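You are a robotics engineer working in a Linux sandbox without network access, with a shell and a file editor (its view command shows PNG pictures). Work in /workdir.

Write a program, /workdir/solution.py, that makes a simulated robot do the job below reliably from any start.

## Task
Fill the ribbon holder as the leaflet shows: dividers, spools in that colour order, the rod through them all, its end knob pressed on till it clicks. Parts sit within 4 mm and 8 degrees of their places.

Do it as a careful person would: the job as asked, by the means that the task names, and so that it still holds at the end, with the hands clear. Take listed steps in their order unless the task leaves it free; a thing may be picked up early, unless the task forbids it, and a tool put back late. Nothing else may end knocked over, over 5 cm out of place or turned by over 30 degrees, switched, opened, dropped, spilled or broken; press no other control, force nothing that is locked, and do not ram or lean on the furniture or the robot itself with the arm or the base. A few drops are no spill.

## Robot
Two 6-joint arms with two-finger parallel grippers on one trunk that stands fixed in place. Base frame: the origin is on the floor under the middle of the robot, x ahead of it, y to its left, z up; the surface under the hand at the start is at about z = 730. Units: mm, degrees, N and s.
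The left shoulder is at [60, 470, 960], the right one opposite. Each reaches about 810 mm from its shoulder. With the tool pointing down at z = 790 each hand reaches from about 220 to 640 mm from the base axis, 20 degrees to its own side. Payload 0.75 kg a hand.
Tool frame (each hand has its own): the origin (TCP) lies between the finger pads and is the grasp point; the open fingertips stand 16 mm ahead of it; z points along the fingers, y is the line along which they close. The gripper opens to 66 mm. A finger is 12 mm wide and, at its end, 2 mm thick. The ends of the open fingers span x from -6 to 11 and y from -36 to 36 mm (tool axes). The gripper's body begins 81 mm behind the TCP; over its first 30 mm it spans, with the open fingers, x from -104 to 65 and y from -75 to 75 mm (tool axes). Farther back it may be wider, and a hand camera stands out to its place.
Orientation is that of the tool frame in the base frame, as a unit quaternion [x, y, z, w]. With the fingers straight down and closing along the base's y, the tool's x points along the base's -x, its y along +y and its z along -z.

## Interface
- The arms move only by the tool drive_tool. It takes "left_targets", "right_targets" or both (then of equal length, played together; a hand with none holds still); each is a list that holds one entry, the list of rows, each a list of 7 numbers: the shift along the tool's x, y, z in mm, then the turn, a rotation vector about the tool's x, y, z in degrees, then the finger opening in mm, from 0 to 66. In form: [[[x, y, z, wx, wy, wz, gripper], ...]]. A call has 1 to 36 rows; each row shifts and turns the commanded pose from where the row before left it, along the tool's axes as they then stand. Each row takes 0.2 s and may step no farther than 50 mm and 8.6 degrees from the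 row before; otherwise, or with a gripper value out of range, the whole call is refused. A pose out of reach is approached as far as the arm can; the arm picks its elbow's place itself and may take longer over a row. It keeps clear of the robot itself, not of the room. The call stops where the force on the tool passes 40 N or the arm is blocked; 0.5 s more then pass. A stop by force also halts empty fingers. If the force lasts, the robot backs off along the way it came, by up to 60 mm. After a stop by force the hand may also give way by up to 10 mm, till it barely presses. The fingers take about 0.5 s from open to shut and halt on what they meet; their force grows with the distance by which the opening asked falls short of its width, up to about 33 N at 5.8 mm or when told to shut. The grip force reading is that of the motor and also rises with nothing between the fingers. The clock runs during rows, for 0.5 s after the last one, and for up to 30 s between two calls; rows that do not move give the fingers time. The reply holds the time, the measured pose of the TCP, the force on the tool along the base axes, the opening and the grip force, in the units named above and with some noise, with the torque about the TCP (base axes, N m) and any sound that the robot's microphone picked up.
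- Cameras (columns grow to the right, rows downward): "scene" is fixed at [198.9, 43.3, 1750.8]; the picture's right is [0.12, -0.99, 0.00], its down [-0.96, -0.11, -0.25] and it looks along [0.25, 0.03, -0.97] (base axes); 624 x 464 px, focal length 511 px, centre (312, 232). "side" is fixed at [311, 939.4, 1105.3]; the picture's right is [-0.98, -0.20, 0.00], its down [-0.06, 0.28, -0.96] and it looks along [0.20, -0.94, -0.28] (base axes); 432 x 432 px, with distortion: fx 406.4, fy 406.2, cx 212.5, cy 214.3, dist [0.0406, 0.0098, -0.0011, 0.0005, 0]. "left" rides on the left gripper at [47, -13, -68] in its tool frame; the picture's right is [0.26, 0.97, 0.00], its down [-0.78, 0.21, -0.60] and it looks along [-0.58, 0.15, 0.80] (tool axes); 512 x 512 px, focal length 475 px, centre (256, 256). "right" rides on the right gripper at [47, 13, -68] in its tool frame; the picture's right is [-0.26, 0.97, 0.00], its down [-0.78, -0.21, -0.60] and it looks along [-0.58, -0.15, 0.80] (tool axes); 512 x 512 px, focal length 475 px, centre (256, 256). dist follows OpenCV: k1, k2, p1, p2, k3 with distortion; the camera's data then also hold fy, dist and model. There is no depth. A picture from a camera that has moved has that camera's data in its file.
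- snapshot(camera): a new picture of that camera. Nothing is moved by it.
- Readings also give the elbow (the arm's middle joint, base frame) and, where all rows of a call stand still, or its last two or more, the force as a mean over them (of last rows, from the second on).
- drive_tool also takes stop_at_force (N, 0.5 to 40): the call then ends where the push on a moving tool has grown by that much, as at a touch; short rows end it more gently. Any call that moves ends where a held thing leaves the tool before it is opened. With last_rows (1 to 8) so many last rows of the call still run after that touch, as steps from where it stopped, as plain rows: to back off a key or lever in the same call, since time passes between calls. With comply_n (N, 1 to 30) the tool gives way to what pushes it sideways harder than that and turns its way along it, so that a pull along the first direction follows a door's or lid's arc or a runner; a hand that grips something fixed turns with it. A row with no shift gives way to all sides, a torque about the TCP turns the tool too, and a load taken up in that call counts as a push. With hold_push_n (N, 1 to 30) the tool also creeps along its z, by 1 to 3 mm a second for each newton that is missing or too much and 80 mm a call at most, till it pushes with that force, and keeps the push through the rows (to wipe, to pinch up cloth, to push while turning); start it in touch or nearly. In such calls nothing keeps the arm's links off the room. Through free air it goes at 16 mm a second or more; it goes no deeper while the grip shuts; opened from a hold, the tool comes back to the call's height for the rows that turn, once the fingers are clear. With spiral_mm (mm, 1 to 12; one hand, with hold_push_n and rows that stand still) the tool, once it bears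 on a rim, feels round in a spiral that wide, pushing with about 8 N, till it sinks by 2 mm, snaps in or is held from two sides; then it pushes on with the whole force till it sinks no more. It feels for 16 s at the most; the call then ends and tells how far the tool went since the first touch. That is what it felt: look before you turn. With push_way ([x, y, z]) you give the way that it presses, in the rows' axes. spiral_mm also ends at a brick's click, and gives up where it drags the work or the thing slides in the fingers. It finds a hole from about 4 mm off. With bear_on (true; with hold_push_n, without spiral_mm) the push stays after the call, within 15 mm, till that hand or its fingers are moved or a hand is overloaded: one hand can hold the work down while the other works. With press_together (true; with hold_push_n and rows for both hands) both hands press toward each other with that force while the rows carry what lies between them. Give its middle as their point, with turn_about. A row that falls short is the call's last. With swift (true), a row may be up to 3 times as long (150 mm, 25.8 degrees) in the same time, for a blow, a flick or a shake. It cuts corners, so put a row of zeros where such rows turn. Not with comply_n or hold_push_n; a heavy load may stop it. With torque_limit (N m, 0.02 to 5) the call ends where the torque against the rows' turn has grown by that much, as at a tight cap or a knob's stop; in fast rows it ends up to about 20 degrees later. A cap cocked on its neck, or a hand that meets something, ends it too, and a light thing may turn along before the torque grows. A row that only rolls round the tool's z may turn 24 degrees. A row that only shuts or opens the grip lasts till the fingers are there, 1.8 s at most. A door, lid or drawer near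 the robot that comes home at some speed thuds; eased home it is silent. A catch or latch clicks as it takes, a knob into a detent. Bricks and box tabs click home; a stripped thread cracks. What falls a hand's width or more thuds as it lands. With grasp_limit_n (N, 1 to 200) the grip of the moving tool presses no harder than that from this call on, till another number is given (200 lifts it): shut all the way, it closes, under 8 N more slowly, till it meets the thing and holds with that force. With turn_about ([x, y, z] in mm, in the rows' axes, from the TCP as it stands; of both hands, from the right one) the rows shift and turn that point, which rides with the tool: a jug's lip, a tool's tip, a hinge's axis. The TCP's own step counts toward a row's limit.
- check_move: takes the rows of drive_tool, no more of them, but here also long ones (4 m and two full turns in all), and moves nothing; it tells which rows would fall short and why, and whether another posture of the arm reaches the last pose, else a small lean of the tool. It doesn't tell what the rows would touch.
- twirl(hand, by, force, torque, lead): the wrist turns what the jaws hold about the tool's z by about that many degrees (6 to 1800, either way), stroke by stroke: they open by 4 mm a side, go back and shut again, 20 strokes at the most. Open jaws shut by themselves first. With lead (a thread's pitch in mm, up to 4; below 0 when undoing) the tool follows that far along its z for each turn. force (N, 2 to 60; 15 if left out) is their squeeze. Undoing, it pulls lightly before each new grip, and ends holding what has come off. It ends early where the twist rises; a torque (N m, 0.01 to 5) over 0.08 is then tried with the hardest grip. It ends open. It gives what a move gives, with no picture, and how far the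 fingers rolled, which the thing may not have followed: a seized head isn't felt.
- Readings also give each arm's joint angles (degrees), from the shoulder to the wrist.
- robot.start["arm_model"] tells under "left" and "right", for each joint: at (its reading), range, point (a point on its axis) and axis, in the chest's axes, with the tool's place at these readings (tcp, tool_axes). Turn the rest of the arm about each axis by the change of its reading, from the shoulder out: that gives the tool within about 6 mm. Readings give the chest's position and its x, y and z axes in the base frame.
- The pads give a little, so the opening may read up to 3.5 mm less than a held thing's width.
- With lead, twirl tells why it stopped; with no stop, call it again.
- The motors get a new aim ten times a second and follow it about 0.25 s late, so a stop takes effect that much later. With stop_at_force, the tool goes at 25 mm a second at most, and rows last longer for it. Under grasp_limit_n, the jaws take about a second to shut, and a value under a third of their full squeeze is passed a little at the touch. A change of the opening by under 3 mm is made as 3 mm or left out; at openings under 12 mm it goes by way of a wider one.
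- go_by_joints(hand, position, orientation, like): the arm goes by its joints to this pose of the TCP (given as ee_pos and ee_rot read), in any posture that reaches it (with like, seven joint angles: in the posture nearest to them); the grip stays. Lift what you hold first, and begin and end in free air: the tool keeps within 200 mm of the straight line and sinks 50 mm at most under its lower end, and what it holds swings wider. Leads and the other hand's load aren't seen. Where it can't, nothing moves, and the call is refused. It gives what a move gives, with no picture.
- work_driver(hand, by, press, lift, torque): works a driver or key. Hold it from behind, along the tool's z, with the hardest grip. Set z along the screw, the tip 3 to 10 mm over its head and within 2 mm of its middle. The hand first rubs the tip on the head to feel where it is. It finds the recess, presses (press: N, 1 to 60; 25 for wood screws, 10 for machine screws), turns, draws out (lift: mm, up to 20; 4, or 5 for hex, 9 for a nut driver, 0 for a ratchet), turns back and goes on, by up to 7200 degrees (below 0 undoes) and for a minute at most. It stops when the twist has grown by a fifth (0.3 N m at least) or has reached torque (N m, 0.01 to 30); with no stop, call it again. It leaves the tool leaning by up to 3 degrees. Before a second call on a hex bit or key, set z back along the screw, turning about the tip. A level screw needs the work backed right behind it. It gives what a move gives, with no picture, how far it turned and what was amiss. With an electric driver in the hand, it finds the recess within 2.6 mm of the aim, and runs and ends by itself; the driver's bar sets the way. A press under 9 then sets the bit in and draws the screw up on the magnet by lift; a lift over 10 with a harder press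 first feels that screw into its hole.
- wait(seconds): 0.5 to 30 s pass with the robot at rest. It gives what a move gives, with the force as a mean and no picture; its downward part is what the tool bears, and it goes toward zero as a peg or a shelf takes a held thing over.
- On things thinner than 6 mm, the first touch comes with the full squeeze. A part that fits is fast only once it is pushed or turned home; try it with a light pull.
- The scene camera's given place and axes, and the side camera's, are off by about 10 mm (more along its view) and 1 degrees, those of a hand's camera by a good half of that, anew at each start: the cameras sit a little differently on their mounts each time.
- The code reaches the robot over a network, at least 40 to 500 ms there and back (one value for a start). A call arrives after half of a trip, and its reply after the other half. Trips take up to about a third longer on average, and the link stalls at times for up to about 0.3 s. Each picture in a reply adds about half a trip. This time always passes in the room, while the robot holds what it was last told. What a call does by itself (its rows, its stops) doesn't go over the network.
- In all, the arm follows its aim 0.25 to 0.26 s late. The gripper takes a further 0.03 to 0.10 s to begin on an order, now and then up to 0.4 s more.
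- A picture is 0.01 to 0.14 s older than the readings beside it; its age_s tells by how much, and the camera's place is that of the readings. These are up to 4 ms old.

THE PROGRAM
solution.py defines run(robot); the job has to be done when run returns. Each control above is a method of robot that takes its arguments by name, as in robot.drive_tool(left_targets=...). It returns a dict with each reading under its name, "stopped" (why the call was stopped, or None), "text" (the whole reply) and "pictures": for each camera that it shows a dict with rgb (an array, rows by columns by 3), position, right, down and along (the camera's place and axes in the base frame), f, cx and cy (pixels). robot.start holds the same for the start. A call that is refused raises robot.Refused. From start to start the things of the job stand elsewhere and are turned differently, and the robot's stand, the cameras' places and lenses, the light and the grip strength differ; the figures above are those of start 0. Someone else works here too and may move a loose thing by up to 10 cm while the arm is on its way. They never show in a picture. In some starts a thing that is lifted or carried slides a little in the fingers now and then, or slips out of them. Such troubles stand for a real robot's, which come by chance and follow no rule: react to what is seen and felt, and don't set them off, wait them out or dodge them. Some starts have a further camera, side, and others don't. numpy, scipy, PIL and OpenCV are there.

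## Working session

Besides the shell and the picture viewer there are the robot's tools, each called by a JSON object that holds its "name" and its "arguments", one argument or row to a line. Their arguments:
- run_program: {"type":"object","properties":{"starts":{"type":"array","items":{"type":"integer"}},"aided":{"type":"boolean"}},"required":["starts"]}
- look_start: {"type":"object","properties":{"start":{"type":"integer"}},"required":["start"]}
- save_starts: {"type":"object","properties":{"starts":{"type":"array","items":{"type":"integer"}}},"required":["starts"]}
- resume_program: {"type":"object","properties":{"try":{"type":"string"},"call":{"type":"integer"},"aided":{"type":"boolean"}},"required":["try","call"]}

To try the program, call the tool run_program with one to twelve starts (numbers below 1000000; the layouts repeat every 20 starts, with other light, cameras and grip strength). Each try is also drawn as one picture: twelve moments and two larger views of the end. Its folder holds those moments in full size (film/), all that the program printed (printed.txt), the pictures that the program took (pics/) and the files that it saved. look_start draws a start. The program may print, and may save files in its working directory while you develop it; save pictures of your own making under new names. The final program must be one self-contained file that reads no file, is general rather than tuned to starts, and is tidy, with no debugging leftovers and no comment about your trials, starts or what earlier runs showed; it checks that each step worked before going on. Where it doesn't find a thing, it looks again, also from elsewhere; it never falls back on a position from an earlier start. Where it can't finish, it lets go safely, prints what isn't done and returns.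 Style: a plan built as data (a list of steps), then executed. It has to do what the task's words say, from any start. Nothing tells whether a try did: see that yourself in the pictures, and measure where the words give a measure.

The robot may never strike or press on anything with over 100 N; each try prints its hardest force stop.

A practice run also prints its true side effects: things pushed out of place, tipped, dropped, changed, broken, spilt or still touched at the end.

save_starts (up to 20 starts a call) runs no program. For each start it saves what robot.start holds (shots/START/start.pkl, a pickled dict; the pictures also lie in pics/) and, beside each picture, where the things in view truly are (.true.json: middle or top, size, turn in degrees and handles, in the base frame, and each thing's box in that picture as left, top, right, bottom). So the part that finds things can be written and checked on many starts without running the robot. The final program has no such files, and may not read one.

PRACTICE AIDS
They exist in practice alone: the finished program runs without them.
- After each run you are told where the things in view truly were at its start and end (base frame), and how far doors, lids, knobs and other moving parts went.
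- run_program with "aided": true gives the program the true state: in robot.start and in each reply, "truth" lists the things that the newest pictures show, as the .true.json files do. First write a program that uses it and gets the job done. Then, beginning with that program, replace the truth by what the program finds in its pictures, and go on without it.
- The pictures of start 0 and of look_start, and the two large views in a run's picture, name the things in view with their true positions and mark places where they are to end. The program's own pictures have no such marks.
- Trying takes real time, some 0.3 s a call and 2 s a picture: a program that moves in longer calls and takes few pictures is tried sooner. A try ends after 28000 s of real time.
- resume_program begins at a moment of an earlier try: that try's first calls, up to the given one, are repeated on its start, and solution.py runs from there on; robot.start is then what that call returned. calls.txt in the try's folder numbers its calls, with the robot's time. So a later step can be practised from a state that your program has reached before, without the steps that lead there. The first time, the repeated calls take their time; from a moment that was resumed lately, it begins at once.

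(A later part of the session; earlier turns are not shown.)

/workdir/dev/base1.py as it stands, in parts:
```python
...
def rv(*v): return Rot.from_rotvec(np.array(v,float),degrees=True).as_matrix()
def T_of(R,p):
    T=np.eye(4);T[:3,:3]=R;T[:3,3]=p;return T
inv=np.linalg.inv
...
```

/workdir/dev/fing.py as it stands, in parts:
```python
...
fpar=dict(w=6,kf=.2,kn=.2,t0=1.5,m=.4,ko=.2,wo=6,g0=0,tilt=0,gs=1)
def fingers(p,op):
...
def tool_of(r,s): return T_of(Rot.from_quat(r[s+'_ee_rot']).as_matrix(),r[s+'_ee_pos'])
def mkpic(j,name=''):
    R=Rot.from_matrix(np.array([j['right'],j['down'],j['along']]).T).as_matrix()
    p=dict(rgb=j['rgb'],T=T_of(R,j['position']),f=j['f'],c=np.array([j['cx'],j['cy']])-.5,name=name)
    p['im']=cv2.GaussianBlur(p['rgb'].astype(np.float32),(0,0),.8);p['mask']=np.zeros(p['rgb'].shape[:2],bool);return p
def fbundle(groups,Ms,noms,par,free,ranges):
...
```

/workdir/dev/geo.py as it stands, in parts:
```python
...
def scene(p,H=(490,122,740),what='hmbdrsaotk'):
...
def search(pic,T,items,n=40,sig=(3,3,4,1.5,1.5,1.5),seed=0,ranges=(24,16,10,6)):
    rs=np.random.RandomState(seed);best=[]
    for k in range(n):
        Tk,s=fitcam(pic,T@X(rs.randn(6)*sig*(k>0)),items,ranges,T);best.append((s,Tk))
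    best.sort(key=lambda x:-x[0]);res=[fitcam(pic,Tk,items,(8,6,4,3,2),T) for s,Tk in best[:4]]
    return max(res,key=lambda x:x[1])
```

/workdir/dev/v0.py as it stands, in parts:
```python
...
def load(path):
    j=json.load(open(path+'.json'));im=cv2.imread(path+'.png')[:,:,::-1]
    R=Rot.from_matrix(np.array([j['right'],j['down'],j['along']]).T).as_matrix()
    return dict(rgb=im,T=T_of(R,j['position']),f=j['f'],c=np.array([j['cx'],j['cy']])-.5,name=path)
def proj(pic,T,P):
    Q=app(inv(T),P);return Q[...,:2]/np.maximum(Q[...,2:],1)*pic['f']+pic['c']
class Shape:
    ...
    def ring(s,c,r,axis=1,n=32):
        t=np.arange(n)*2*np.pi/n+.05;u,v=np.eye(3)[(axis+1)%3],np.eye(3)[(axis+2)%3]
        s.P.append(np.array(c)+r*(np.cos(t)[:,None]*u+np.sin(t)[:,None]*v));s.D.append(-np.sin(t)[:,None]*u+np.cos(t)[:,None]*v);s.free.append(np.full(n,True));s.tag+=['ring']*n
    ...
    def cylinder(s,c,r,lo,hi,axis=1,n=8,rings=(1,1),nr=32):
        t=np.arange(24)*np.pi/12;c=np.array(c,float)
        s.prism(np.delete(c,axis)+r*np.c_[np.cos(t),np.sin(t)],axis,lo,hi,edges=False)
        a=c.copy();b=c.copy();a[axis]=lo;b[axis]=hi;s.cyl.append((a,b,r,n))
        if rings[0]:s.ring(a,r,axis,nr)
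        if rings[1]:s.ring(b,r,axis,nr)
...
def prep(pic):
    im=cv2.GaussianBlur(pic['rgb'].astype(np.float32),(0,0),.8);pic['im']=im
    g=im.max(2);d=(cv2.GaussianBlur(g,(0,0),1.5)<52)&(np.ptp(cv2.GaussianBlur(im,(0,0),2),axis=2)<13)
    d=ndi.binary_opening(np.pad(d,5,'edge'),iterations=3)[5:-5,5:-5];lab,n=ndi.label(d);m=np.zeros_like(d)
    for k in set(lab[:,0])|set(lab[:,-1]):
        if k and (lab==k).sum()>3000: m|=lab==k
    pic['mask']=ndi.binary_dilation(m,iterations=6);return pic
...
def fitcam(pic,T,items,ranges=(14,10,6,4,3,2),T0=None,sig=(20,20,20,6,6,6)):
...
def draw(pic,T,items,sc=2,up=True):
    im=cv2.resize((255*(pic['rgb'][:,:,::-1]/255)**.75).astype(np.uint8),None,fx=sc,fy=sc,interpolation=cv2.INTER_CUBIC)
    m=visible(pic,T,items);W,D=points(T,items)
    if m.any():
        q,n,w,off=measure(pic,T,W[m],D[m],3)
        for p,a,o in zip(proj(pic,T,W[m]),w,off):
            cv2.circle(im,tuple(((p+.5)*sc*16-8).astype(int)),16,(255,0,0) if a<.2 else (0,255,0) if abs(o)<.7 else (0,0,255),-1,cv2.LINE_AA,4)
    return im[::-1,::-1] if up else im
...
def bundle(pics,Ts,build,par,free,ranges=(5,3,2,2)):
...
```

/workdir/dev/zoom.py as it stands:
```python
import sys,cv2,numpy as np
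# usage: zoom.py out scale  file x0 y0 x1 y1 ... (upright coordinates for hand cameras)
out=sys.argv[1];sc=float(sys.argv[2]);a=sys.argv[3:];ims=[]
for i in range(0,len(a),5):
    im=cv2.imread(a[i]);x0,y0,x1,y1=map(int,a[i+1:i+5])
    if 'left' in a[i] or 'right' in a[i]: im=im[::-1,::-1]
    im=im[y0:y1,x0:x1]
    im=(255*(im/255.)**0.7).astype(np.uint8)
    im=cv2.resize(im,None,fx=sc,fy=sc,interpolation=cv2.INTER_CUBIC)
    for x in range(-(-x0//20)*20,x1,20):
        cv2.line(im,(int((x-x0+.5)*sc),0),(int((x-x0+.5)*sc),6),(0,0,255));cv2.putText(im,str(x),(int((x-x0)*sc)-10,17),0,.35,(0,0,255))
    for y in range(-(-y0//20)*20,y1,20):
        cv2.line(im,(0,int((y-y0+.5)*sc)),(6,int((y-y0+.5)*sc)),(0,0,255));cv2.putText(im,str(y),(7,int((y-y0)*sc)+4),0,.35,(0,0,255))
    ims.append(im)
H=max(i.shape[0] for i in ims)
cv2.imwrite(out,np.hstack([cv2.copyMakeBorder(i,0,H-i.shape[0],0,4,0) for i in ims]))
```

View /workdir/tmp/a.png

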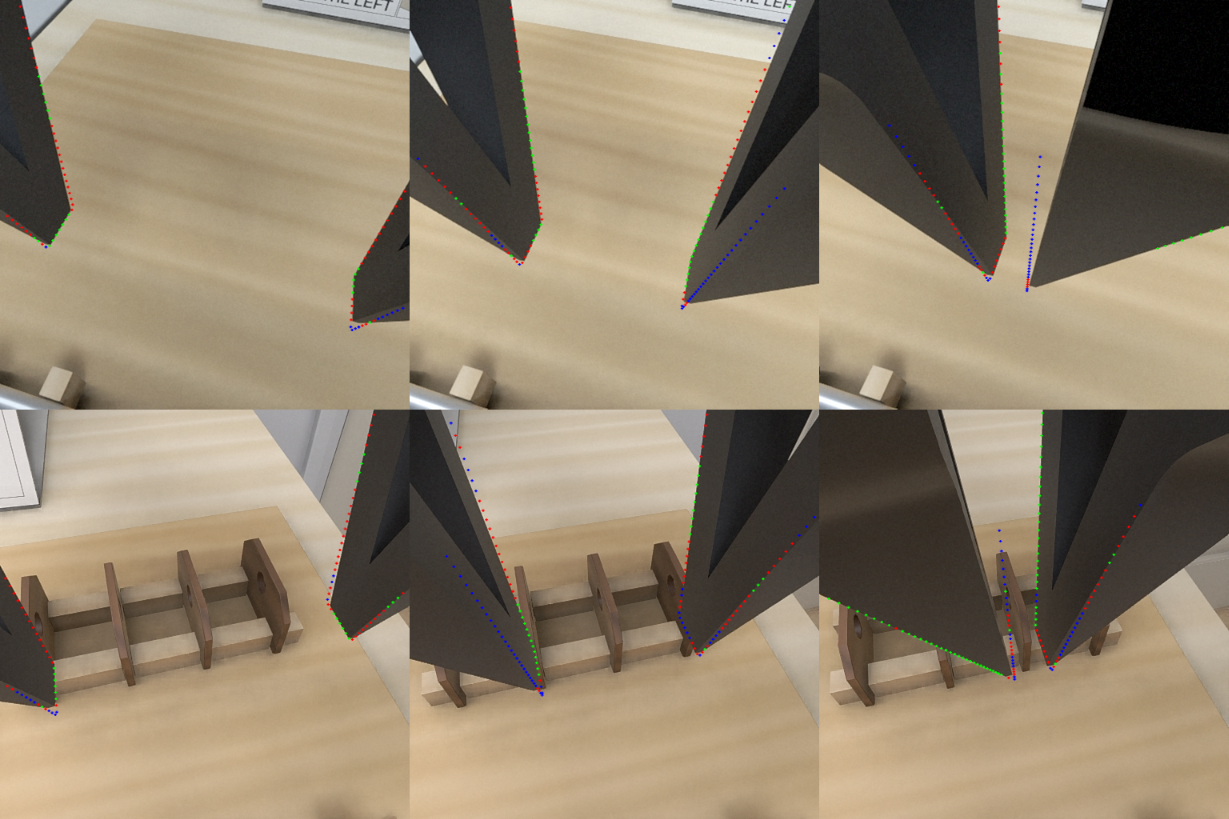

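```bash
cd /workdir; cat > tmp/a.py <<'E'
import sys;sys.path.insert(0,'dev')
from fing import *
np.set_printoptions(suppress=True,linewidth=200,precision=2)
LOG,st=pickle.load(open('runs/004_start7/log.pkl','rb'))
S=[(e['side'],mkpic(e['snap']),e['r']) for e in LOG if 'snap' in e]
nom,Ml,Mr=pickle.load(open('tmp/f0.pkl','rb'))
gl=[(p,r['left_opening']) for a,p,r in S[9:14]];gr=[(p,r['right_opening']) for a,p,r in S[25:29]+S[30:31]]
# (group,pic,finger sign,line,uv)
O=[(0,0,1,0,(88,263)),(0,0,1,1,(88,263)),(0,0,1,1,(28,0)),(0,0,1,0,(63,305)),(0,0,1,3,(63,305)),(0,0,1,2,(0,276)),(0,0,-1,0,(442,346)),(0,0,-1,1,(442,346)),(0,0,-1,1,(511,226)),(0,0,-1,0,(441,401)),(0,0,-1,3,(441,401)),(0,0,-1,2,(511,400)),(0,0,-1,2,(450,403)),
(0,2,1,0,(164,280)),(0,2,1,1,(164,280)),(0,2,1,1,(126,0)),(0,2,1,0,(143,325)),(0,2,1,3,(143,325)),(0,2,1,2,(0,243)),(0,2,-1,0,(343,376)),(0,2,-1,3,(343,376)),(0,2,-1,0,(350,325)),(0,2,-1,1,(484,0)),(0,2,-1,2,(511,353)),(0,2,-1,2,(352,379)),
(0,4,1,0,(234,296)),(0,4,1,1,(234,296)),(0,4,1,1,(222,0)),(0,4,1,0,(217,343)),(0,4,1,3,(217,343)),(0,4,1,2,(0,205)),(0,4,-1,3,(263,356)),(0,4,-1,3,(357,0)),(0,4,-1,2,(511,281)),(0,4,-1,2,(272,358)),
(1,4,-1,0,(413,244)),(1,4,-1,1,(413,244)),(1,4,-1,1,(467,0)),(1,4,-1,0,(436,285)),(1,4,-1,3,(436,285)),(1,4,-1,2,(511,247)),(1,4,1,0,(67,317)),(1,4,1,1,(67,317)),(1,4,1,0,(68,370)),(1,4,1,3,(68,370)),(1,4,1,1,(0,195)),(1,4,1,2,(0,363)),
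(1,1,-1,1,(363,0)),(1,1,-1,3,(360,303)),(1,1,-1,0,(360,303)),(1,1,-1,2,(511,205)),(1,1,1,1,(33,0)),(1,1,1,2,(0,312)),(1,1,1,3,(165,349)),(1,1,1,0,(165,349))]
free='kf kn t0 m ko g0 tilt'.split();G=[gl,gr];N=[nom['left'],nom['right']]
def f(v):
    q={**fpar,**dict(zip(free,v[12:]))};o=[]
    for g,k,sg,l,uv in O:
        P=fingers(q,G[g][k][1]).P[l+5*(sg>0)];a,b=proj(G[g][k][0],N[g]@X(v[6*g:6*g+6]),P[[0,len(P)//2]]);d=(b-a)/np.linalg.norm(b-a);e=511-np.array(uv)-a;o.append(d[0]*e[1]-d[1]*e[0])
    return np.r_[o,v[:12]/([3,3,6,.7,.7,.7]*2)]
r=least_squares(f,np.r_[np.zeros(12),[fpar[k] for k in free]]);print(r.x,r.fun)
q={**fpar,**dict(zip(free,r.x[12:]))};Ms=[N[g]@X(r.x[6*g:6*g+6]) for g in(0,1)]
q,Ms=fbundle([gl,gr],Ms,N,q,'kf kn t0 m ko g0 tilt w wo'.split(),(6,4,2,2))
for M,s in zip(Ms,nom):print(unX(inv(nom[s])@M))
ims=[draw(p,M,[(fingers(q,op),np.eye(4))],1) for G,M in zip([gl,gr],Ms) for p,op in G]
ims=[ims[i] for i in(0,2,4,9,6,8)]
cv2.imwrite('tmp/a.png',cv2.resize(np.vstack([np.hstack(ims[:3]),np.hstack(ims[3:6])]),None,fx=.7,fy=.7))
pickle.dump((q,Ms),open('tmp/f1.pkl','wb'))
E
time python3 tmp/a.py
```

```text
[-1.26  1.79 14.65 -0.01 -0.15  0.01 -1.66 -2.52 12.19  0.13  1.04 -0.2   0.36  3.78 -1.15  0.44  0.15  0.13  0.11] [-1.09 -1.18  0.77 -0.75  0.98  2.85  0.78  2.18  1.23  0.18 -0.16 -0.06 -1.4  -0.65 -0.95 -1.03 -0.17  1.08  2.51  0.2  -0.12  1.32 -0.44  1.4   0.57 -1.09 -0.05 -0.31 -0.19  0.68 -2.14 -0.14  2.04
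 -1.11  2.03  1.56  0.78  3.01  2.02  0.51  0.45  0.52 -1.59  0.34  1.17  0.36  1.77 -4.37 -2.39 -1.47  0.13 -0.25 -0.73 -1.82 -2.25 -0.42  0.6   2.44 -0.01 -0.22  0.02 -0.55 -0.84  2.03  0.19  1.49
 -0.29]Traceback (most recent call last):
  File "/workdir/tmp/a.py", line 22, in <module>
    q,Ms=fbundle([gl,gr],Ms,N,q,'kf kn t0 m ko g0 tilt w wo'.split(),(6,4,2,2))
         ~~~~~~~^^^^^^^^^^^^^^^^^^^^^^^^^^^^^^^^^^^^^^^^^^^^^^^^^^^^^^^^^^^^^^^
  File "/workdir/dev/fing.py", line 26, in fbundle
    it=[(fingers(par,op),np.eye(4))];m=visible(p,M,it);W,D=points(M,it);q,n,w,off=measure(p,M,W[m],D[m],rng);o.append((m,q,n,w))
                                                                                  ~~~~~~~^^^^^^^^^^^^^^^^^^^
  File "/workdir/dev/v0.py", line 92, in measure
    g=(uv[:,None]+s[:,None]*n[:,None]+k*t[:,None]).astype(np.float32);pr=pr+cv2.remap(pic['im'],g[...,0],g[...,1],cv2.INTER_LINEAR,borderMode=cv2.BORDER_REPLICATE)/5
                                                                            ~~~~~~~~~^^^^^^^^^^^^^^^^^^^^^^^^^^^^^^^^^^^^^^^^^^^^^^^^^^^^^^^^^^^^^^^^^^^^^^^^^^^^^^
cv2.error: OpenCV(4.12.0) /io/opencv/modules/imgproc/src/imgwarp.cpp:1703: error: (-215:Assertion failed) !_map1.empty() in function 'remap'


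real	0m12.796s
user	0m12.733s
sys	0m0.252s
```

```bash
cd /workdir; cat > tmp/a.py <<'E'
import sys;sys.path.insert(0,'dev')
from fing import *
LOG,st=pickle.load(open('runs/004_start7/log.pkl','rb'))
S=[(e['side'],mkpic(e['snap']),e['r']) for e in LOG if 'snap' in e]
ims=[]
for i in(11,12,13,27):
    im=cv2.GaussianBlur(S[i][1]['rgb'],(0,0),1)[::-1,::-1,::-1][:400].astype(float);ims.append(np.clip((im-8)*5,0,255).astype(np.uint8))
cv2.imwrite('tmp/a.png',np.vstack([np.hstack(ims[:2]),np.hstack(ims[2:])]))
E
python3 tmp/a.py
```

```text
(no output)
```

View /workdir/tmp/a.png

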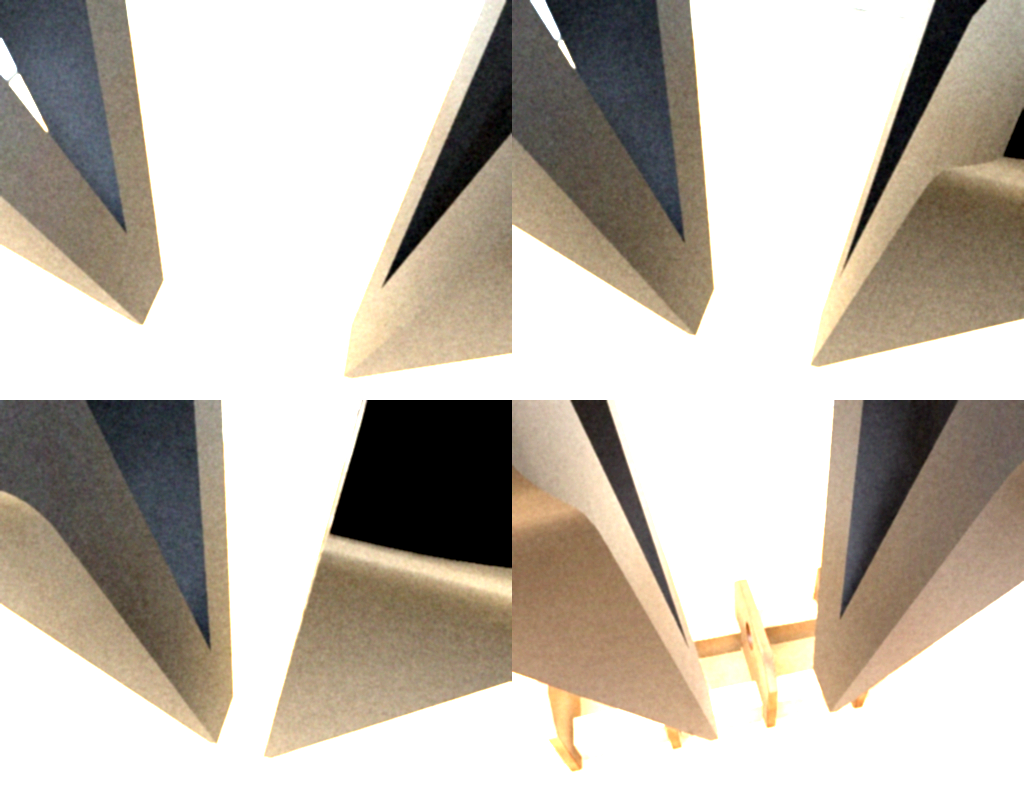

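```bash
cd /workdir; cat > tmp/a.py <<'E'
import sys;sys.path.insert(0,'dev')
from fing import *
np.set_printoptions(suppress=True,linewidth=200,precision=2)
LOG,st=pickle.load(open('runs/004_start7/log.pkl','rb'))
S=[(e['side'],mkpic(e['snap']),e['r']) for e in LOG if 'snap' in e]
nom,Ml,Mr=pickle.load(open('tmp/f0.pkl','rb'))
gl=[(p,r['left_opening']) for a,p,r in S[9:14]];gr=[(p,r['right_opening']) for a,p,r in S[25:29]+S[30:31]]
O=[(0,0,1,0,(88,263)),(0,0,1,1,(88,263)),(0,0,1,1,(28,0)),(0,0,1,0,(63,305)),(0,0,1,3,(63,305)),(0,0,1,2,(0,276)),(0,0,-1,0,(442,346)),(0,0,-1,1,(442,346)),(0,0,-1,1,(511,226)),(0,0,-1,0,(441,401)),(0,0,-1,3,(441,401)),(0,0,-1,2,(511,400)),(0,0,-1,2,(450,403)),
(0,2,1,0,(164,280)),(0,2,1,1,(164,280)),(0,2,1,1,(126,0)),(0,2,1,0,(143,325)),(0,2,1,3,(143,325)),(0,2,1,2,(0,243)),(0,2,-1,0,(343,376)),(0,2,-1,3,(343,376)),(0,2,-1,0,(350,325)),(0,2,-1,1,(484,0)),(0,2,-1,2,(511,353)),(0,2,-1,2,(352,379)),
(0,4,1,0,(234,296)),(0,4,1,1,(234,296)),(0,4,1,1,(222,0)),(0,4,1,0,(217,343)),(0,4,1,3,(217,343)),(0,4,1,2,(0,205)),(0,4,-1,3,(263,356)),(0,4,-1,1,(357,0)),(0,4,-1,2,(511,281)),(0,4,-1,2,(272,358)),
(0,3,-1,3,(425,182)),(0,4,1,3,(52,125)),(0,2,1,3,(0,197)),(1,2,1,3,(90,125)),
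(1,4,-1,0,(413,244)),(1,4,-1,1,(413,244)),(1,4,-1,1,(467,0)),(1,4,-1,0,(436,285)),(1,4,-1,3,(436,285)),(1,4,-1,2,(511,247)),(1,4,1,0,(67,317)),(1,4,1,1,(67,317)),(1,4,1,0,(68,370)),(1,4,1,3,(68,370)),(1,4,1,1,(0,195)),(1,4,1,2,(0,363)),
(1,1,-1,1,(363,0)),(1,1,-1,3,(360,303)),(1,1,-1,0,(360,303)),(1,1,-1,2,(511,205)),(1,1,1,1,(33,0)),(1,1,1,2,(0,312)),(1,1,1,3,(165,349)),(1,1,1,0,(165,349))]
free='kf kn t0 m ko g0 tilt w'.split();G=[gl,gr];N=[nom['left'],nom['right']]
def f(v):
    q={**fpar,**dict(zip(free,v[12:]))};q['wo']=q['w'];o=[];c={}
    for g,k,sg,l,uv in O:
        if (g,k) not in c:c[g,k]=fingers(q,G[g][k][1])
        P=c[g,k].P[l+5*(sg>0)];a,b=proj(G[g][k][0],N[g]@X(v[6*g:6*g+6]),P[[0,len(P)//2]]);d=(b-a)/np.linalg.norm(b-a);e=511-np.array(uv)-a;o.append(d[0]*e[1]-d[1]*e[0])
    return np.r_[o,v[:12]/([3,3,6,.7,.7,.7]*2)]
r=least_squares(f,np.r_[np.zeros(12),[fpar[k] for k in free]]);print(r.x,r.fun.round(1))
q={**fpar,**dict(zip(free,r.x[12:]))};q['wo']=q['w'];Ms=[N[g]@X(r.x[6*g:6*g+6]) for g in(0,1)]
q,Ms=fbundle([gl,gr],Ms,N,q,'kf kn t0 m ko g0 tilt w wo'.split(),(6,4,2,2))
for M,s in zip(Ms,nom):print(unX(inv(nom[s])@M))
ims=[draw(p,M,[(fingers(q,op),np.eye(4))],1) for G,M in zip([gl,gr],Ms) for p,op in G]
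ims=[ims[i] for i in(0,2,4,9,6,8)]
cv2.imwrite('tmp/a.png',cv2.resize(np.vstack([np.hstack(ims[:3]),np.hstack(ims[3:6])]),None,fx=.7,fy=.7))
pickle.dump((q,Ms),open('tmp/f1.pkl','wb'))
E
time python3 tmp/a.py
```

```text
[-0.79  2.14 14.49  0.45 -0.35 -0.01 -0.77 -2.98 11.98 -0.03  0.42 -0.03  0.36  0.2   1.92  0.33  0.2   0.03  0.1   5.01] [-0.8  0.2  2.  -0.2  1.6  0.4  0.4  1.2 -0.3 -0.3  2.1  1.1  0.9 -0.  -0.2 -1.6  0.8  0.7  2.5  0.1  0.6  1.1 -1.  -0.2  0.6 -0.2  0.  -2.7  0.9  0.4 -1.   0.2 -4.4 -0.5 -0.8  2.8  0.3  1.   1.5
  0.4  0.1  2.5  1.2 -0.5  2.6  0.7  0.2  1.1  0.4  1.1  2.8 -4.9  1.2 -1.8  0.5 -3.5 -1.3  0.7 -1.2 -0.3  0.7  2.4  0.6 -0.5 -0.  -0.3 -1.   2.  -0.   0.6 -0. ]
med res [0.14 0.16]
{'kf': (0.358, 0.004), 'kn': (0.19, 0.003), 't0': (1.807, 0.052), 'm': (0.347, 0.002), 'ko': (0.194, 0.003), 'g0': (0.005, 0.011), 'tilt': (0.1, 0.001), 'w': (5.009, 0.015), 'wo': (4.953, 0.029)}
[-1.78  2.17 14.44  0.41  0.27 -0.19]
[-0.35 -2.19 11.78  0.46  0.09 -0.46]
real	0m1.562s
user	0m1.572s
sys	0m0.195s
```

```bash
cd /workdir; cat > tmp/a.py <<'E'
import sys;sys.path.insert(0,'dev')
from fing import *
np.set_printoptions(suppress=True,linewidth=200,precision=2)
nom,_,_=pickle.load(open('tmp/f0.pkl','rb'));q,_=pickle.load(open('tmp/f1.pkl','rb'))
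out={'left':[],'right':[]}
for i in range(20):
    s0=pickle.load(open(f'shots/{i}/start.pkl','rb'));o=[]
    for s in nom:
        p=mkpic(s0['pictures'][s]);it=[(fingers(q,s0[s+'_opening']),np.eye(4))];rs=np.random.RandomState(0);best=(None,-1)
        for k in range(12):
            M,sc=fitcam(p,nom[s]@X(rs.randn(6)*[3,3,7,.5,.5,.5]*(k>0)),it,(40,24,16,10,6,3,2),nom[s],(4,4,8,.7,.7,.7))
            if sc>best[1]:best=(M,sc)
        o+=[round(best[1]),unX(inv(nom[s])@best[0])];out[s].append(best[0])
    print(i,*o)
for s in nom:
    v=np.array([unX(inv(nom[s])@M) for M in out[s]]);print(v.mean(0),v.std(0),np.mean([M[:3,3] for M in out[s]],0)-nom[s][:3,3],np.mean([unX(M@inv(nom[s])) for M in out[s]],0))
E
time python3 tmp/a.py
```

```text
0 55 [ -7.97   8.01 -12.03  -1.63   0.39   0.71] 112 [ 2.67  3.69 -8.21 -0.28 -0.38 -0.29]
1 103 [-0.56  5.67  6.62 -0.48  0.63  0.23] 101 [ 1.94  2.59 -1.89 -0.45  0.73  0.16]
2 88 [-2.94 -2.09  8.42  0.01 -0.14 -0.64] 106 [ 1.44 -1.58 -5.51  0.42 -0.58  0.12]
3 94 [ 1.32  0.87  5.79  0.3   0.34 -0.06] 98 [0.95 5.15 8.1  0.13 0.19 0.01]
4 69 [ -5.62   9.63 -17.47   0.12   1.45  -1.27] 47 [ 3.69 -4.07  3.85 -0.05  0.14  0.14]
5 57 [-7.28  9.01 -6.81  0.18  0.62 -0.51] 111 [ 2.24 -1.56 -5.89  0.47  0.2   0.34]
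6 115 [-5.72 -2.04 -4.42  0.93  0.2  -0.33] 84 [-3.92 -3.86  4.5   0.29 -0.66  0.75]
7 50 [-5.02 -0.17  1.59 -0.72 -0.42  0.68] 74 [-0.3  -2.47 11.79  0.25  0.07 -0.45]
8 104 [-7.39  4.09  4.04 -0.09  0.54  0.45] 100 [-4.62  0.01 -2.14 -0.61  0.23 -0.48]
9 63 [-7.2   9.18 -3.84 -0.32 -0.25 -0.25] 52 [ 2.13  9.29 -5.28 -0.37  0.76 -0.7 ]
10 111 [-0.51  6.47  2.46  0.4   0.3   0.19] 101 [ 1.43 -0.11 -0.91  0.08 -0.07  0.17]
11 127 [-2.82  0.44 -8.98  0.08  0.76 -0.4 ] 61 [  5.45  10.18 -14.4    0.93   0.02  -0.19]
12 107 [ 1.03 -1.94 -5.52 -0.16  0.03  0.08] 79 [-2.6  -3.83  7.39  0.57 -0.18  0.02]
13 105 [1.25 5.63 0.74 0.12 0.19 0.33] 83 [-8.36  1.48  3.79  0.22 -0.08 -0.  ]
14 98 [ 4.47 -0.73  0.26  0.56  0.09  0.29] 104 [-2.26 -2.93 -8.58  0.26 -0.48  0.33]
15 114 [ 1.99  3.15 -4.91  0.35  0.38  0.22] 91 [ 4.03 -2.5   7.06 -0.06  0.66  0.03]
16 114 [ -1.58   1.87 -10.52   0.28   0.48  -0.33] 87 [ 5.43  4.66 10.39  0.35 -0.01  0.1 ]
17 89 [-2.03  4.26  8.99  0.29  1.1   0.11] 84 [-2.57  0.7   6.23  0.29 -0.34  0.01]
18 114 [-0.8   7.55  0.96  0.36 -0.39  0.03] 79 [ 1.22 -3.45 10.74 -0.48  0.28  0.22]
19 60 [-10.59  12.53 -13.56   0.99   0.21  -0.72] 101 [ 3.33  0.46  1.36 -0.49  0.65 -0.55]
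[-2.9   4.07 -2.41  0.08  0.33 -0.06] [3.93 4.32 7.42 0.56 0.46 0.48] [-2.51 -2.33 -4.37] [-2.29 -1.9  -4.3  -0.2   0.13 -0.24]
[ 0.57  0.59  1.12  0.07  0.06 -0.01] [3.51 4.11 7.24 0.4  0.41 0.34] [-1.25  0.25  0.54] [-1.19  0.36  0.6  -0.06  0.06 -0.04]
real	0m12.061s
user	0m12.128s
sys	0m0.094s
```

```bash
cd /workdir; cat >> dev/fing.py <<'E'
def fmask(pic,M,op,q,grow=5):
    g=type('o',(),q);m=np.zeros(pic['rgb'].shape[:2],np.uint8)
    for sg in(-1,1):
        P=np.array([[x,sg*(op/2+g.tilt*d+y),16-d] for d in(0,55) for x in(-g.w-g.kf*d,g.w+g.kn*d) for y in(0,g.t0+g.m*d)])
        cv2.fillConvexPoly(m,cv2.convexHull(proj(pic,M,P).round().astype(np.int32)),1)
    pic['mask']=cv2.dilate(m,np.ones((2*grow+1,)*2,np.uint8))>0;return pic
E
cat > tmp/a.py <<'E'
import sys;sys.path.insert(0,'dev')
from fing import *
np.set_printoptions(suppress=True,linewidth=200,precision=2)
LOG,st=pickle.load(open('runs/004_start7/log.pkl','rb'))
nom,_,_=pickle.load(open('tmp/f0.pkl','rb'));fq,Ms=pickle.load(open('tmp/f1.pkl','rb'));Ms=dict(zip(nom,Ms))
S=[(e['side'],mkpic(e['snap']),e['r']) for e in LOG if 'snap' in e]
q,_=pickle.load(open('tmp/h3.pkl','rb'))
q.update(ro=24,ri=14,re=14,ao=25,ai=17)
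it=scene(q,what='hmbdsko');Ts=[]
for i,(s,p,r) in enumerate(S):
    fmask(p,Ms[s],r[s+'_opening'],fq);T0=tool_of(r,s)@Ms[s]
    T,sc=search(p,T0,it,1 if i in(10,11,12,13,14) else 8,(2,2,2,2,2,1.5));Ts.append(T)
    e=T@inv(Ms[s]);e0=tool_of(r,s);print(i,s[0],round(sc),e[:3,3]-e0[:3,3],Rot.from_matrix(e[:3,:3]@e0[:3,:3].T).as_rotvec(degrees=True))
pickle.dump((q,Ts),open('tmp/h4.pkl','wb'))
E
time python3 tmp/a.py
```

```text
0 l 427 [-3.71  0.56 -1.71] [-0.39  0.39  0.41]
1 l 411 [-3.38  0.75 -1.65] [-0.43  0.32  0.38]
2 l 383 [-3.38  0.47 -1.59] [-0.25  0.31  0.43]
3 l 373 [-3.28  0.95 -1.85] [-0.42  0.22  0.47]
4 l 281 [-4.25  1.39 -2.58] [-0.45 -0.35  0.26]
5 l 309 [-4.21  0.98 -2.1 ] [-0.41  0.07  0.36]
6 l 364 [-3.92  0.78 -1.94] [-0.36  0.3   0.36]
7 l 395 [-3.55  0.63 -2.06] [-0.25  0.36  0.41]
8 l 427 [-3.64  0.41 -1.64] [-0.3   0.24  0.46]
9 l 34 [-13.33  10.98  -4.09] [-1.75 -1.81 -1.56]
10 l 23 [ 1.64  1.88 -1.48] [-0.35  0.37  0.77]
11 l 14 [ 1.03 -0.58 -1.72] [-0.7   0.29  0.19]
12 l 0 [-0.  0.  0.] [-0.  0.  0.]
13 l 0 [0. 0. 0.] [-0.  0.  0.]
14 l 0 [0. 0. 0.] [0. 0. 0.]
15 l 100 [-4.44  5.53 -1.08] [-1.22 -0.1   0.18]
16 l 141 [-2.06 -0.39  9.85] [1.9  0.12 0.88]
17 l 89 [-0.57  0.53  3.6 ] [-1.67  0.08  0.34]
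18 l 177 [-3.38  0.45 -3.46] [-0.15 -0.23  0.48]
19 l 346 [-3.04  0.68 -1.35] [-0.42  0.27  0.31]
20 l 699 [-4.2   3.17 -2.07] [-0.78  0.09  0.26]
21 l 436 [-1.86  3.65 -1.33] [-0.67  0.29  0.53]
22 l 559 [-5.7   0.57 -1.58] [-0.36 -0.02  0.07]
23 l 119 [-4.88  2.38  0.68] [-0.89  0.23 -0.07]
24 r 491 [-1.53 -1.31 -0.88] [-1.42 -1.11 -0.77]
25 r 240 [-1.69 -1.28 -0.24] [-1.49 -0.68 -0.21]
26 r 184 [-1.57 -1.58 -0.26] [-1.44 -0.73 -0.1 ]
27 r 119 [-1.66 -1.53 -0.17] [-1.53 -0.68 -0.1 ]
28 r 150 [-1.67 -1.45 -0.37] [-1.59 -0.69 -0.05]
29 r 106 [-0.45 -1.39  0.45] [-1.45  0.05 -0.19]
30 r 267 [-1.69 -0.91 -0.55] [-1.55 -0.75 -0.19]
31 r 237 [-1.08 -0.34 -0.56] [-1.19 -1.1  -0.31]
32 r 259 [-1.83 -2.97 -1.4 ] [-1.51 -0.56 -0.22]
33 r 417 [-0.27 -4.13 -1.31] [-1.69  0.11 -0.12]
34 r 468 [-0.43 -3.17 -3.74] [-1.58 -0.24 -0.27]
35 r 253 [ 7.09 -1.39 15.26] [-3.38  4.48 -1.18]
36 r 494 [-0.65 -4.24 -1.13] [-1.49 -0.16  0.1 ]
37 r 470 [-1.34 -2.72 -2.06] [-1.34 -1.17  0.03]
38 r 505 [-0.76 -0.17 -2.3 ] [-1.38 -1.6  -0.4 ]
39 r 607 [-1.73 -1.15 -2.23] [-1.6  -1.29 -0.17]
40 r 220 [-3.15 40.95  0.55] [-2.34 -0.87 -0.43]
real	1m43.855s
user	1m43.435s
sys	0m0.255s
```

```bash
cd /workdir; cat > tmp/a.py <<'E'
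import sys;sys.path.insert(0,'dev')
from fing import *
np.set_printoptions(suppress=True,linewidth=200,precision=2)
LOG,st=pickle.load(open('runs/004_start7/log.pkl','rb'))
nom,_,_=pickle.load(open('tmp/f0.pkl','rb'));fq,Ms=pickle.load(open('tmp/f1.pkl','rb'));Ms=dict(zip(nom,Ms))
S=[(e['side'],mkpic(e['snap']),e['r']) for e in LOG if 'snap' in e]
q,Ts=pickle.load(open('tmp/h4.pkl','rb'))
for s,p,r in S:fmask(p,Ms[s],r[s+'_opening'],fq)
Ts[35]=fitcam(S[35][1],tr(-.5,-3.5,-2)@T_of(rv(-1.5,-.2,-.1)@tool_of(S[35][2],'right')[:3,:3],tool_of(S[35][2],'right')[:3,3])@Ms['right'],scene(q,what='hmbds'),(8,6,4,3,2))[0]
ix=[0,8,19,20,21,22,24,30,31,32,33,34,35,36,37,38,39]
pics=[S[i][1] for i in ix];T2=[Ts[i] for i in ix]
q,T2=bundle(pics,T2,lambda q:scene(q,what='hmbdrsak'),q,'hs ha sh fl hz mx0 mx1 my0 my1 dw dt dh cw ch dz dr dx dy dp ro ri rh re sr sw sx sy sp sz sb ao ai ah ae kx ky kr kh bx0 bx1 by'.split(),(5,4,3,2))
for i,T in zip(ix,T2):Ts[i]=T
pickle.dump((q,Ts),open('tmp/h5.pkl','wb'))
ims=[draw(S[i][1],Ts[i],scene(q,what='hmbdrsakot'),1) for i in(15,16,17,19,36,38)]
cv2.imwrite('tmp/a.png',np.vstack([np.hstack(ims[:3]),np.hstack(ims[3:6])]))
E
time python3 tmp/a.py
```

```text
med res [0.14 0.13 0.19 0.15 0.25 0.16 0.28 0.18 0.27 0.2  0.2  0.21 0.18 0.25 0.16 0.19 0.21]
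{'hs': (47.98, 0.04), 'ha': (53.01, 0.05), 'sh': (25.82, 0.03), 'fl': (8.11, 0.04), 'hz': (35.4, 0.05), 'mx0': (-65.34, 0.03), 'mx1': (64.58, 0.04), 'my0': (-105.43, 0.04), 'my1': (104.91, 0.05), 'dw': (30.81, 0.02), 'dt': (1.88, 0.01), 'dh': (40.73, 0.03), 'cw': (19.99, 0.03), 'ch': (29.75, 0.04), 'dz': (26.92, 0.03), 'dr': (6.1, 0.02), 'dx': (39.9, 0.04), 'dy': (-190.05, 0.05), 'dp': (39.96, 0.02), 'ro': (26.0, 0.02), 'ri': (13.96, 0.01), 'rh': (13.71, 0.02), 're': (14.88, 0.03), 'sr': (26.86, 0.02), 'sw': (9.08, 0.01), 'sx': (-109.97, 0.05), 'sy': (-95.14, 0.03), 'sp': (51.95, 0.02), 'sz': (25.47, 0.06), 'sb': (7.84, 0.02), 'ao': (26.15, 0.03), 'ai': (17.97, 0.02), 'ah': (2.53, 0.07), 'ae': (24.79, 0.08), 'kx': (-116.4, 0.05), 'ky': (24.01, 0.06), 'kr': (10.65, 0.02), 'kh': (16.15, 0.1), 'bx0': (-215.33, 0.14), 'bx1': (133.71, 0.07), 'by': (359.56, 0.11)}
real	0m15.120s
user	0m20.148s
sys	0m0.468s
```

View /workdir/tmp/a.png

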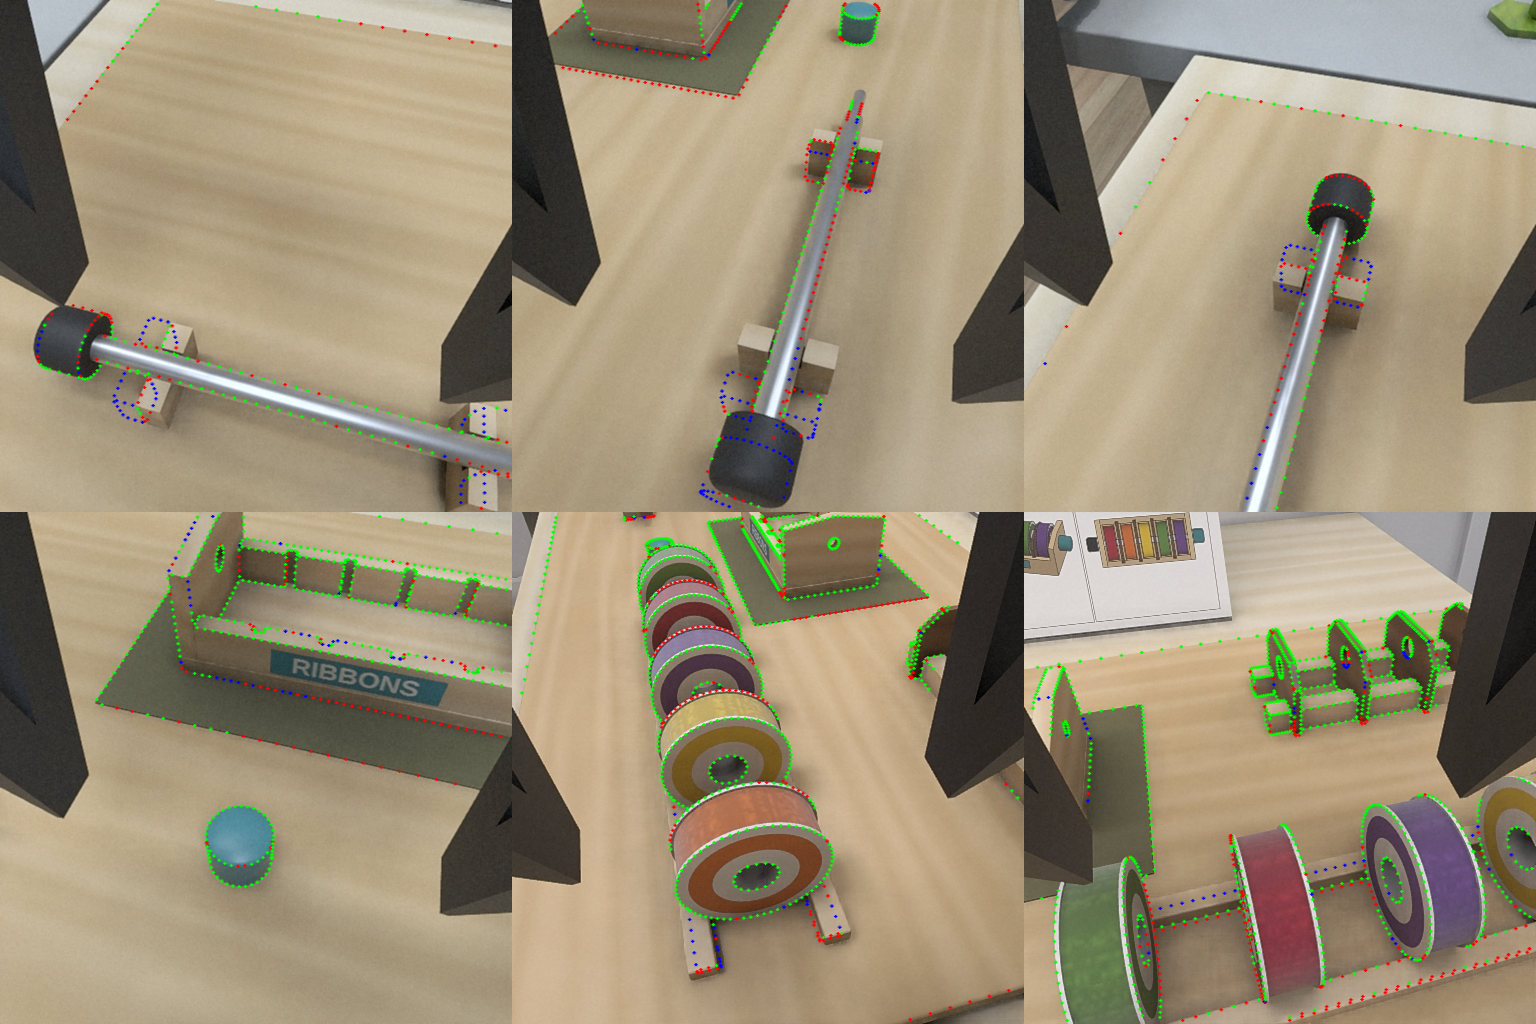

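```bash
cd /workdir; cat > tmp/a.py <<'E'
import sys;sys.path.insert(0,'dev')
from fing import *
np.set_printoptions(suppress=True,linewidth=200,precision=2)
LOG,st=pickle.load(open('runs/004_start7/log.pkl','rb'))
nom,_,_=pickle.load(open('tmp/f0.pkl','rb'));fq,Ms=pickle.load(open('tmp/f1.pkl','rb'));Ms=dict(zip(nom,Ms))
S=[(e['side'],mkpic(e['snap']),e['r']) for e in LOG if 'snap' in e]
q,Ts=pickle.load(open('tmp/h5.pkl','rb'))
for s,p,r in S:fmask(p,Ms[s],r[s+'_opening'],fq)
q.update(ah=6,ao=26,ai=18,ae=25,hd=16,s1=-53,s2=51,sv=21,st=4,sa=15,sg=4.6)
ix=[15,16,17,18]
for i in ix:
    e=tool_of(S[i][2],'left');T0=T_of(rv(-.7,.1,.3)@e[:3,:3],e[:3,3]+[-3.5,2.5,-1.5])@Ms['left']
    Ts[i],sc=search(S[i][1],T0,scene(q,what='hmbkot'),6,(1,1,1,.5,.5,.5),ranges=(12,8,6));print(sc)
p=prep(load('runs/003_start0/pics/018_left'));T=pickle.load(open('tmp/h2.pkl','rb'))[1][6]
ix=[15,16,17,18,19,20,34,35,36,37,38,39]
pics=[S[i][1] for i in ix];T2=[Ts[i] for i in ix]
q,T2=bundle(pics,T2,lambda q:scene(q,what='hmbdrsakot'),q,'ao ai ah ae rx ry rz rr hr hd trr s1 s2 st sa sg sv'.split(),(6,4,3,2))
for i,T in zip(ix,T2):Ts[i]=T
pickle.dump((q,Ts),open('tmp/h6.pkl','wb'))
ims=[draw(S[i][1],Ts[i],scene(q,what='hmbdrsakot'),1) for i in(15,16,18)]
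cv2.imwrite('tmp/a.png',np.hstack(ims))
for uv in[(348,90),(345,113),(343,121)]:print(tri(S[16][1],Ts[16],uv,2,740+q['rz'])-[360,324,0])
E
time python3 tmp/a.py; python3 dev/zoom.py tmp/b.png 3 runs/003_start0/pics/023_left.png 220 330 400 430 runs/004_start7/pics/093_left.png 20 290 140 390
```

```text
119.24005898185459
228.63635879318412
105.31137720045068
209.21416707088352
med res [0.26 0.37 0.28 0.29 0.19 0.15 0.21 0.17 0.26 0.2  0.18 0.17]
{'ao': (26.92, 0.02), 'ai': (19.29, 0.02), 'ah': (6.34, 0.05), 'ae': (26.66, 0.06), 'rx': (-130.2, 0.07), 'ry': (199.8, 0.14), 'rz': (17.56, 0.08), 'rr': (4.44, 0.02), 'hr': (10.66, 0.03), 'hd': (15.89, 0.07), 'trr': (2.6, 0.05), 's1': (-49.95, 0.14), 's2': (49.84, 0.07), 'st': (3.94, 0.02), 'sa': (14.88, 0.03), 'sg': (5.21, 0.04), 'sv': (19.94, 0.08)}
[  0.2 -92.3 757.6]
[ -1.4 -73.9 757.6]
[ -1.5 -67.8 757.6]
real	0m13.955s
user	0m13.890s
sys	0m0.232s
```

View /workdir/tmp/a.png

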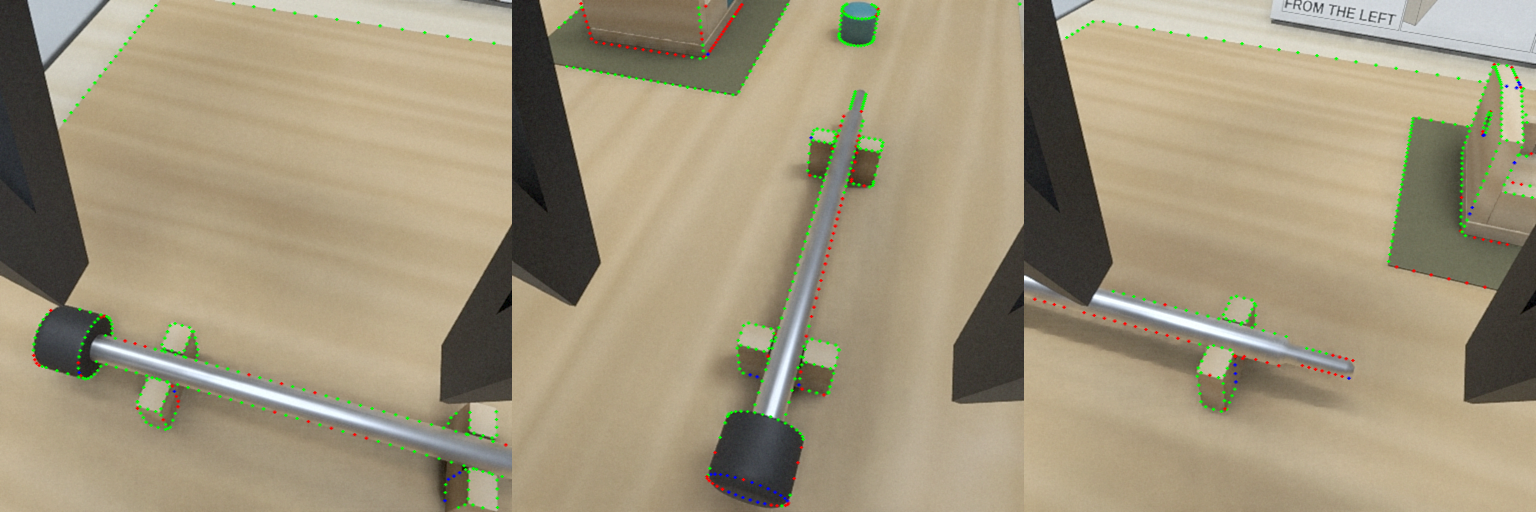

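View /workdir/tmp/b.png

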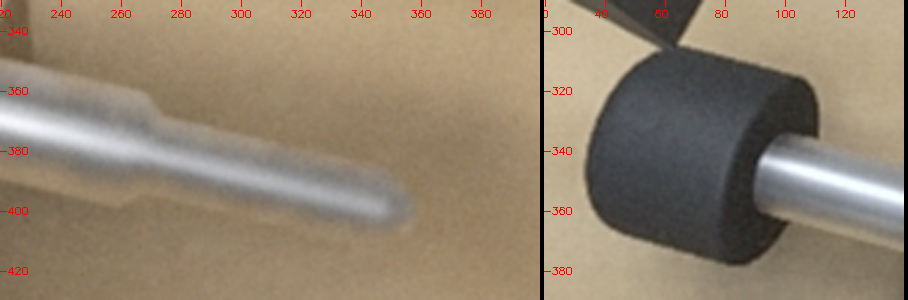

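```bash
cd /workdir; df -h . | tail -1; cat > tmp/a.py <<'E'
import sys;sys.path.insert(0,'dev')
from fing import *
import geo
np.set_printoptions(suppress=True,linewidth=200,precision=2)
LOG,st=pickle.load(open('runs/004_start7/log.pkl','rb'))
nom,_,_=pickle.load(open('tmp/f0.pkl','rb'));fq,Ms=pickle.load(open('tmp/f1.pkl','rb'));Ms=dict(zip(nom,Ms))
S=[(e['side'],mkpic(e['snap']),e['r']) for e in LOG if 'snap' in e]
q,Ts=pickle.load(open('tmp/h6.pkl','rb'))
def spool(p):
    s=Shape();g=type('o',(),p)
    for sg in(-1,1):
        s.cylinder((0,0,0),g.sr,*sorted([sg*g.sw,sg*g.si]),1,2,nr=64)
        for r in(g.sb,g.c1,g.c2):s.ring((0,sg*g.sw,0),r,1,24)
    s.cyl=[];s.cylinder((0,0,0),g.rib,-g.si,g.si,1,5,(0,0));return s
geo.spool=spool;q.update(si=7.7,c1=14,c2=22.5,rib=25.3,sr=26.5)
for gam in(1,2.2):
    for s,p,r in S:
        fmask(p,Ms[s],r[s+'_opening'],fq);p['im']=cv2.GaussianBlur((255*(p['rgb']/255.)**gam).astype(np.float32),(0,0),.8)
    ix=[0,8,15,16,18,19,20,21,30,32,33,34,35,36,37,38,39]
    q2,T2=bundle([S[i][1] for i in ix],[Ts[i] for i in ix],lambda q:scene(q,what='hmbdrsakot'),q,'hw ew iw gd gw hs ha sh fl hz r1 r2 dw dt dh dz dr sr sw si c1 c2 rib sb kr kh rr hr trr ry hd rz'.split(),(3,2,2))
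    gl=[(p,r['left_opening']) for a,p,r in S[9:14]];gr=[(p,r['right_opening']) for a,p,r in S[25:29]+S[30:31]]
    for p,o in gl+gr:p['mask'][:]=0
    f2,M2=fbundle([gl,gr],list(Ms.values()),list(nom.values()),fq,'kf kn t0 m ko g0 tilt w wo'.split(),(3,2,2))
E
time python3 tmp/a.py
```

```text
/dev/vda        252G  1.5G   80G   2% /
med res [0.17 0.17 0.18 0.29 0.21 0.19 0.17 0.21 0.19 0.19 0.19 0.2  0.16 0.24 0.14 0.14 0.16]
{'hw': (35.97, 0.01), 'ew': (7.9, 0.02), 'iw': (27.94, 0.02), 'gd': (31.81, 0.02), 'gw': (2.56, 0.01), 'hs': (47.94, 0.04), 'ha': (52.95, 0.04), 'sh': (25.85, 0.03), 'fl': (8.14, 0.04), 'hz': (35.39, 0.05), 'r1': (4.86, 0.08), 'r2': (3.55, 0.04), 'dw': (30.81, 0.01), 'dt': (1.87, 0.01), 'dh': (40.72, 0.02), 'dz': (26.93, 0.03), 'dr': (6.11, 0.02), 'sr': (26.89, 0.01), 'sw': (9.06, 0.01), 'si': (7.88, 0.01), 'c1': (15.02, 0.02), 'c2': (22.84, 0.02), 'rib': (25.73, 0.02), 'sb': (7.84, 0.02), 'kr': (10.65, 0.02), 'kh': (16.05, 0.07), 'rr': (4.53, 0.01), 'hr': (10.72, 0.04), 'trr': (2.81, 0.05), 'ry': (199.72, 0.1), 'hd': (15.87, 0.05), 'rz': (17.44, 0.06)}
med res [0.14 0.15]
{'kf': (0.358, 0.004), 'kn': (0.191, 0.003), 't0': (1.803, 0.052), 'm': (0.348, 0.002), 'ko': (0.195, 0.003), 'g0': (0.002, 0.011), 'tilt': (0.1, 0.001), 'w': (5.01, 0.015), 'wo': (4.954, 0.029)}
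med res [0.13 0.15 0.17 0.25 0.19 0.18 0.12 0.17 0.15 0.14 0.16 0.2  0.15 0.25 0.13 0.14 0.15]
{'hw': (35.96, 0.01), 'ew': (7.88, 0.02), 'iw': (27.97, 0.02), 'gd': (31.86, 0.02), 'gw': (2.62, 0.02), 'hs': (48.02, 0.04), 'ha': (53.03, 0.04), 'sh': (25.92, 0.03), 'fl': (8.09, 0.04), 'hz': (35.45, 0.05), 'r1': (4.84, 0.09), 'r2': (3.55, 0.04), 'dw': (30.86, 0.02), 'dt': (1.87, 0.01), 'dh': (40.81, 0.02), 'dz': (27.04, 0.06), 'dr': (6.04, 0.04), 'sr': (26.91, 0.01), 'sw': (9.04, 0.01), 'si': (7.91, 0.01), 'c1': (14.98, 0.02), 'c2': (22.89, 0.02), 'rib': (25.76, 0.02), 'sb': (7.87, 0.02), 'kr': (10.66, 0.02), 'kh': (16.34, 0.07), 'rr': (4.52, 0.02), 'hr': (10.84, 0.03), 'trr': (2.85, 0.05), 'ry': (199.84, 0.11), 'hd': (15.76, 0.05), 'rz': (17.48, 0.06)}
med res [0.13 0.14]
{'kf': (0.359, 0.004), 'kn': (0.155, 0.013), 't0': (1.914, 0.058), 'm': (0.346, 0.002), 'ko': (0.197, 0.004), 'g0': (-0.019, 0.011), 'tilt': (0.101, 0.001), 'w': (5.166, 0.02), 'wo': (4.795, 0.035)}
real	0m27.258s
user	0m37.826s
sys	0m0.422s
```

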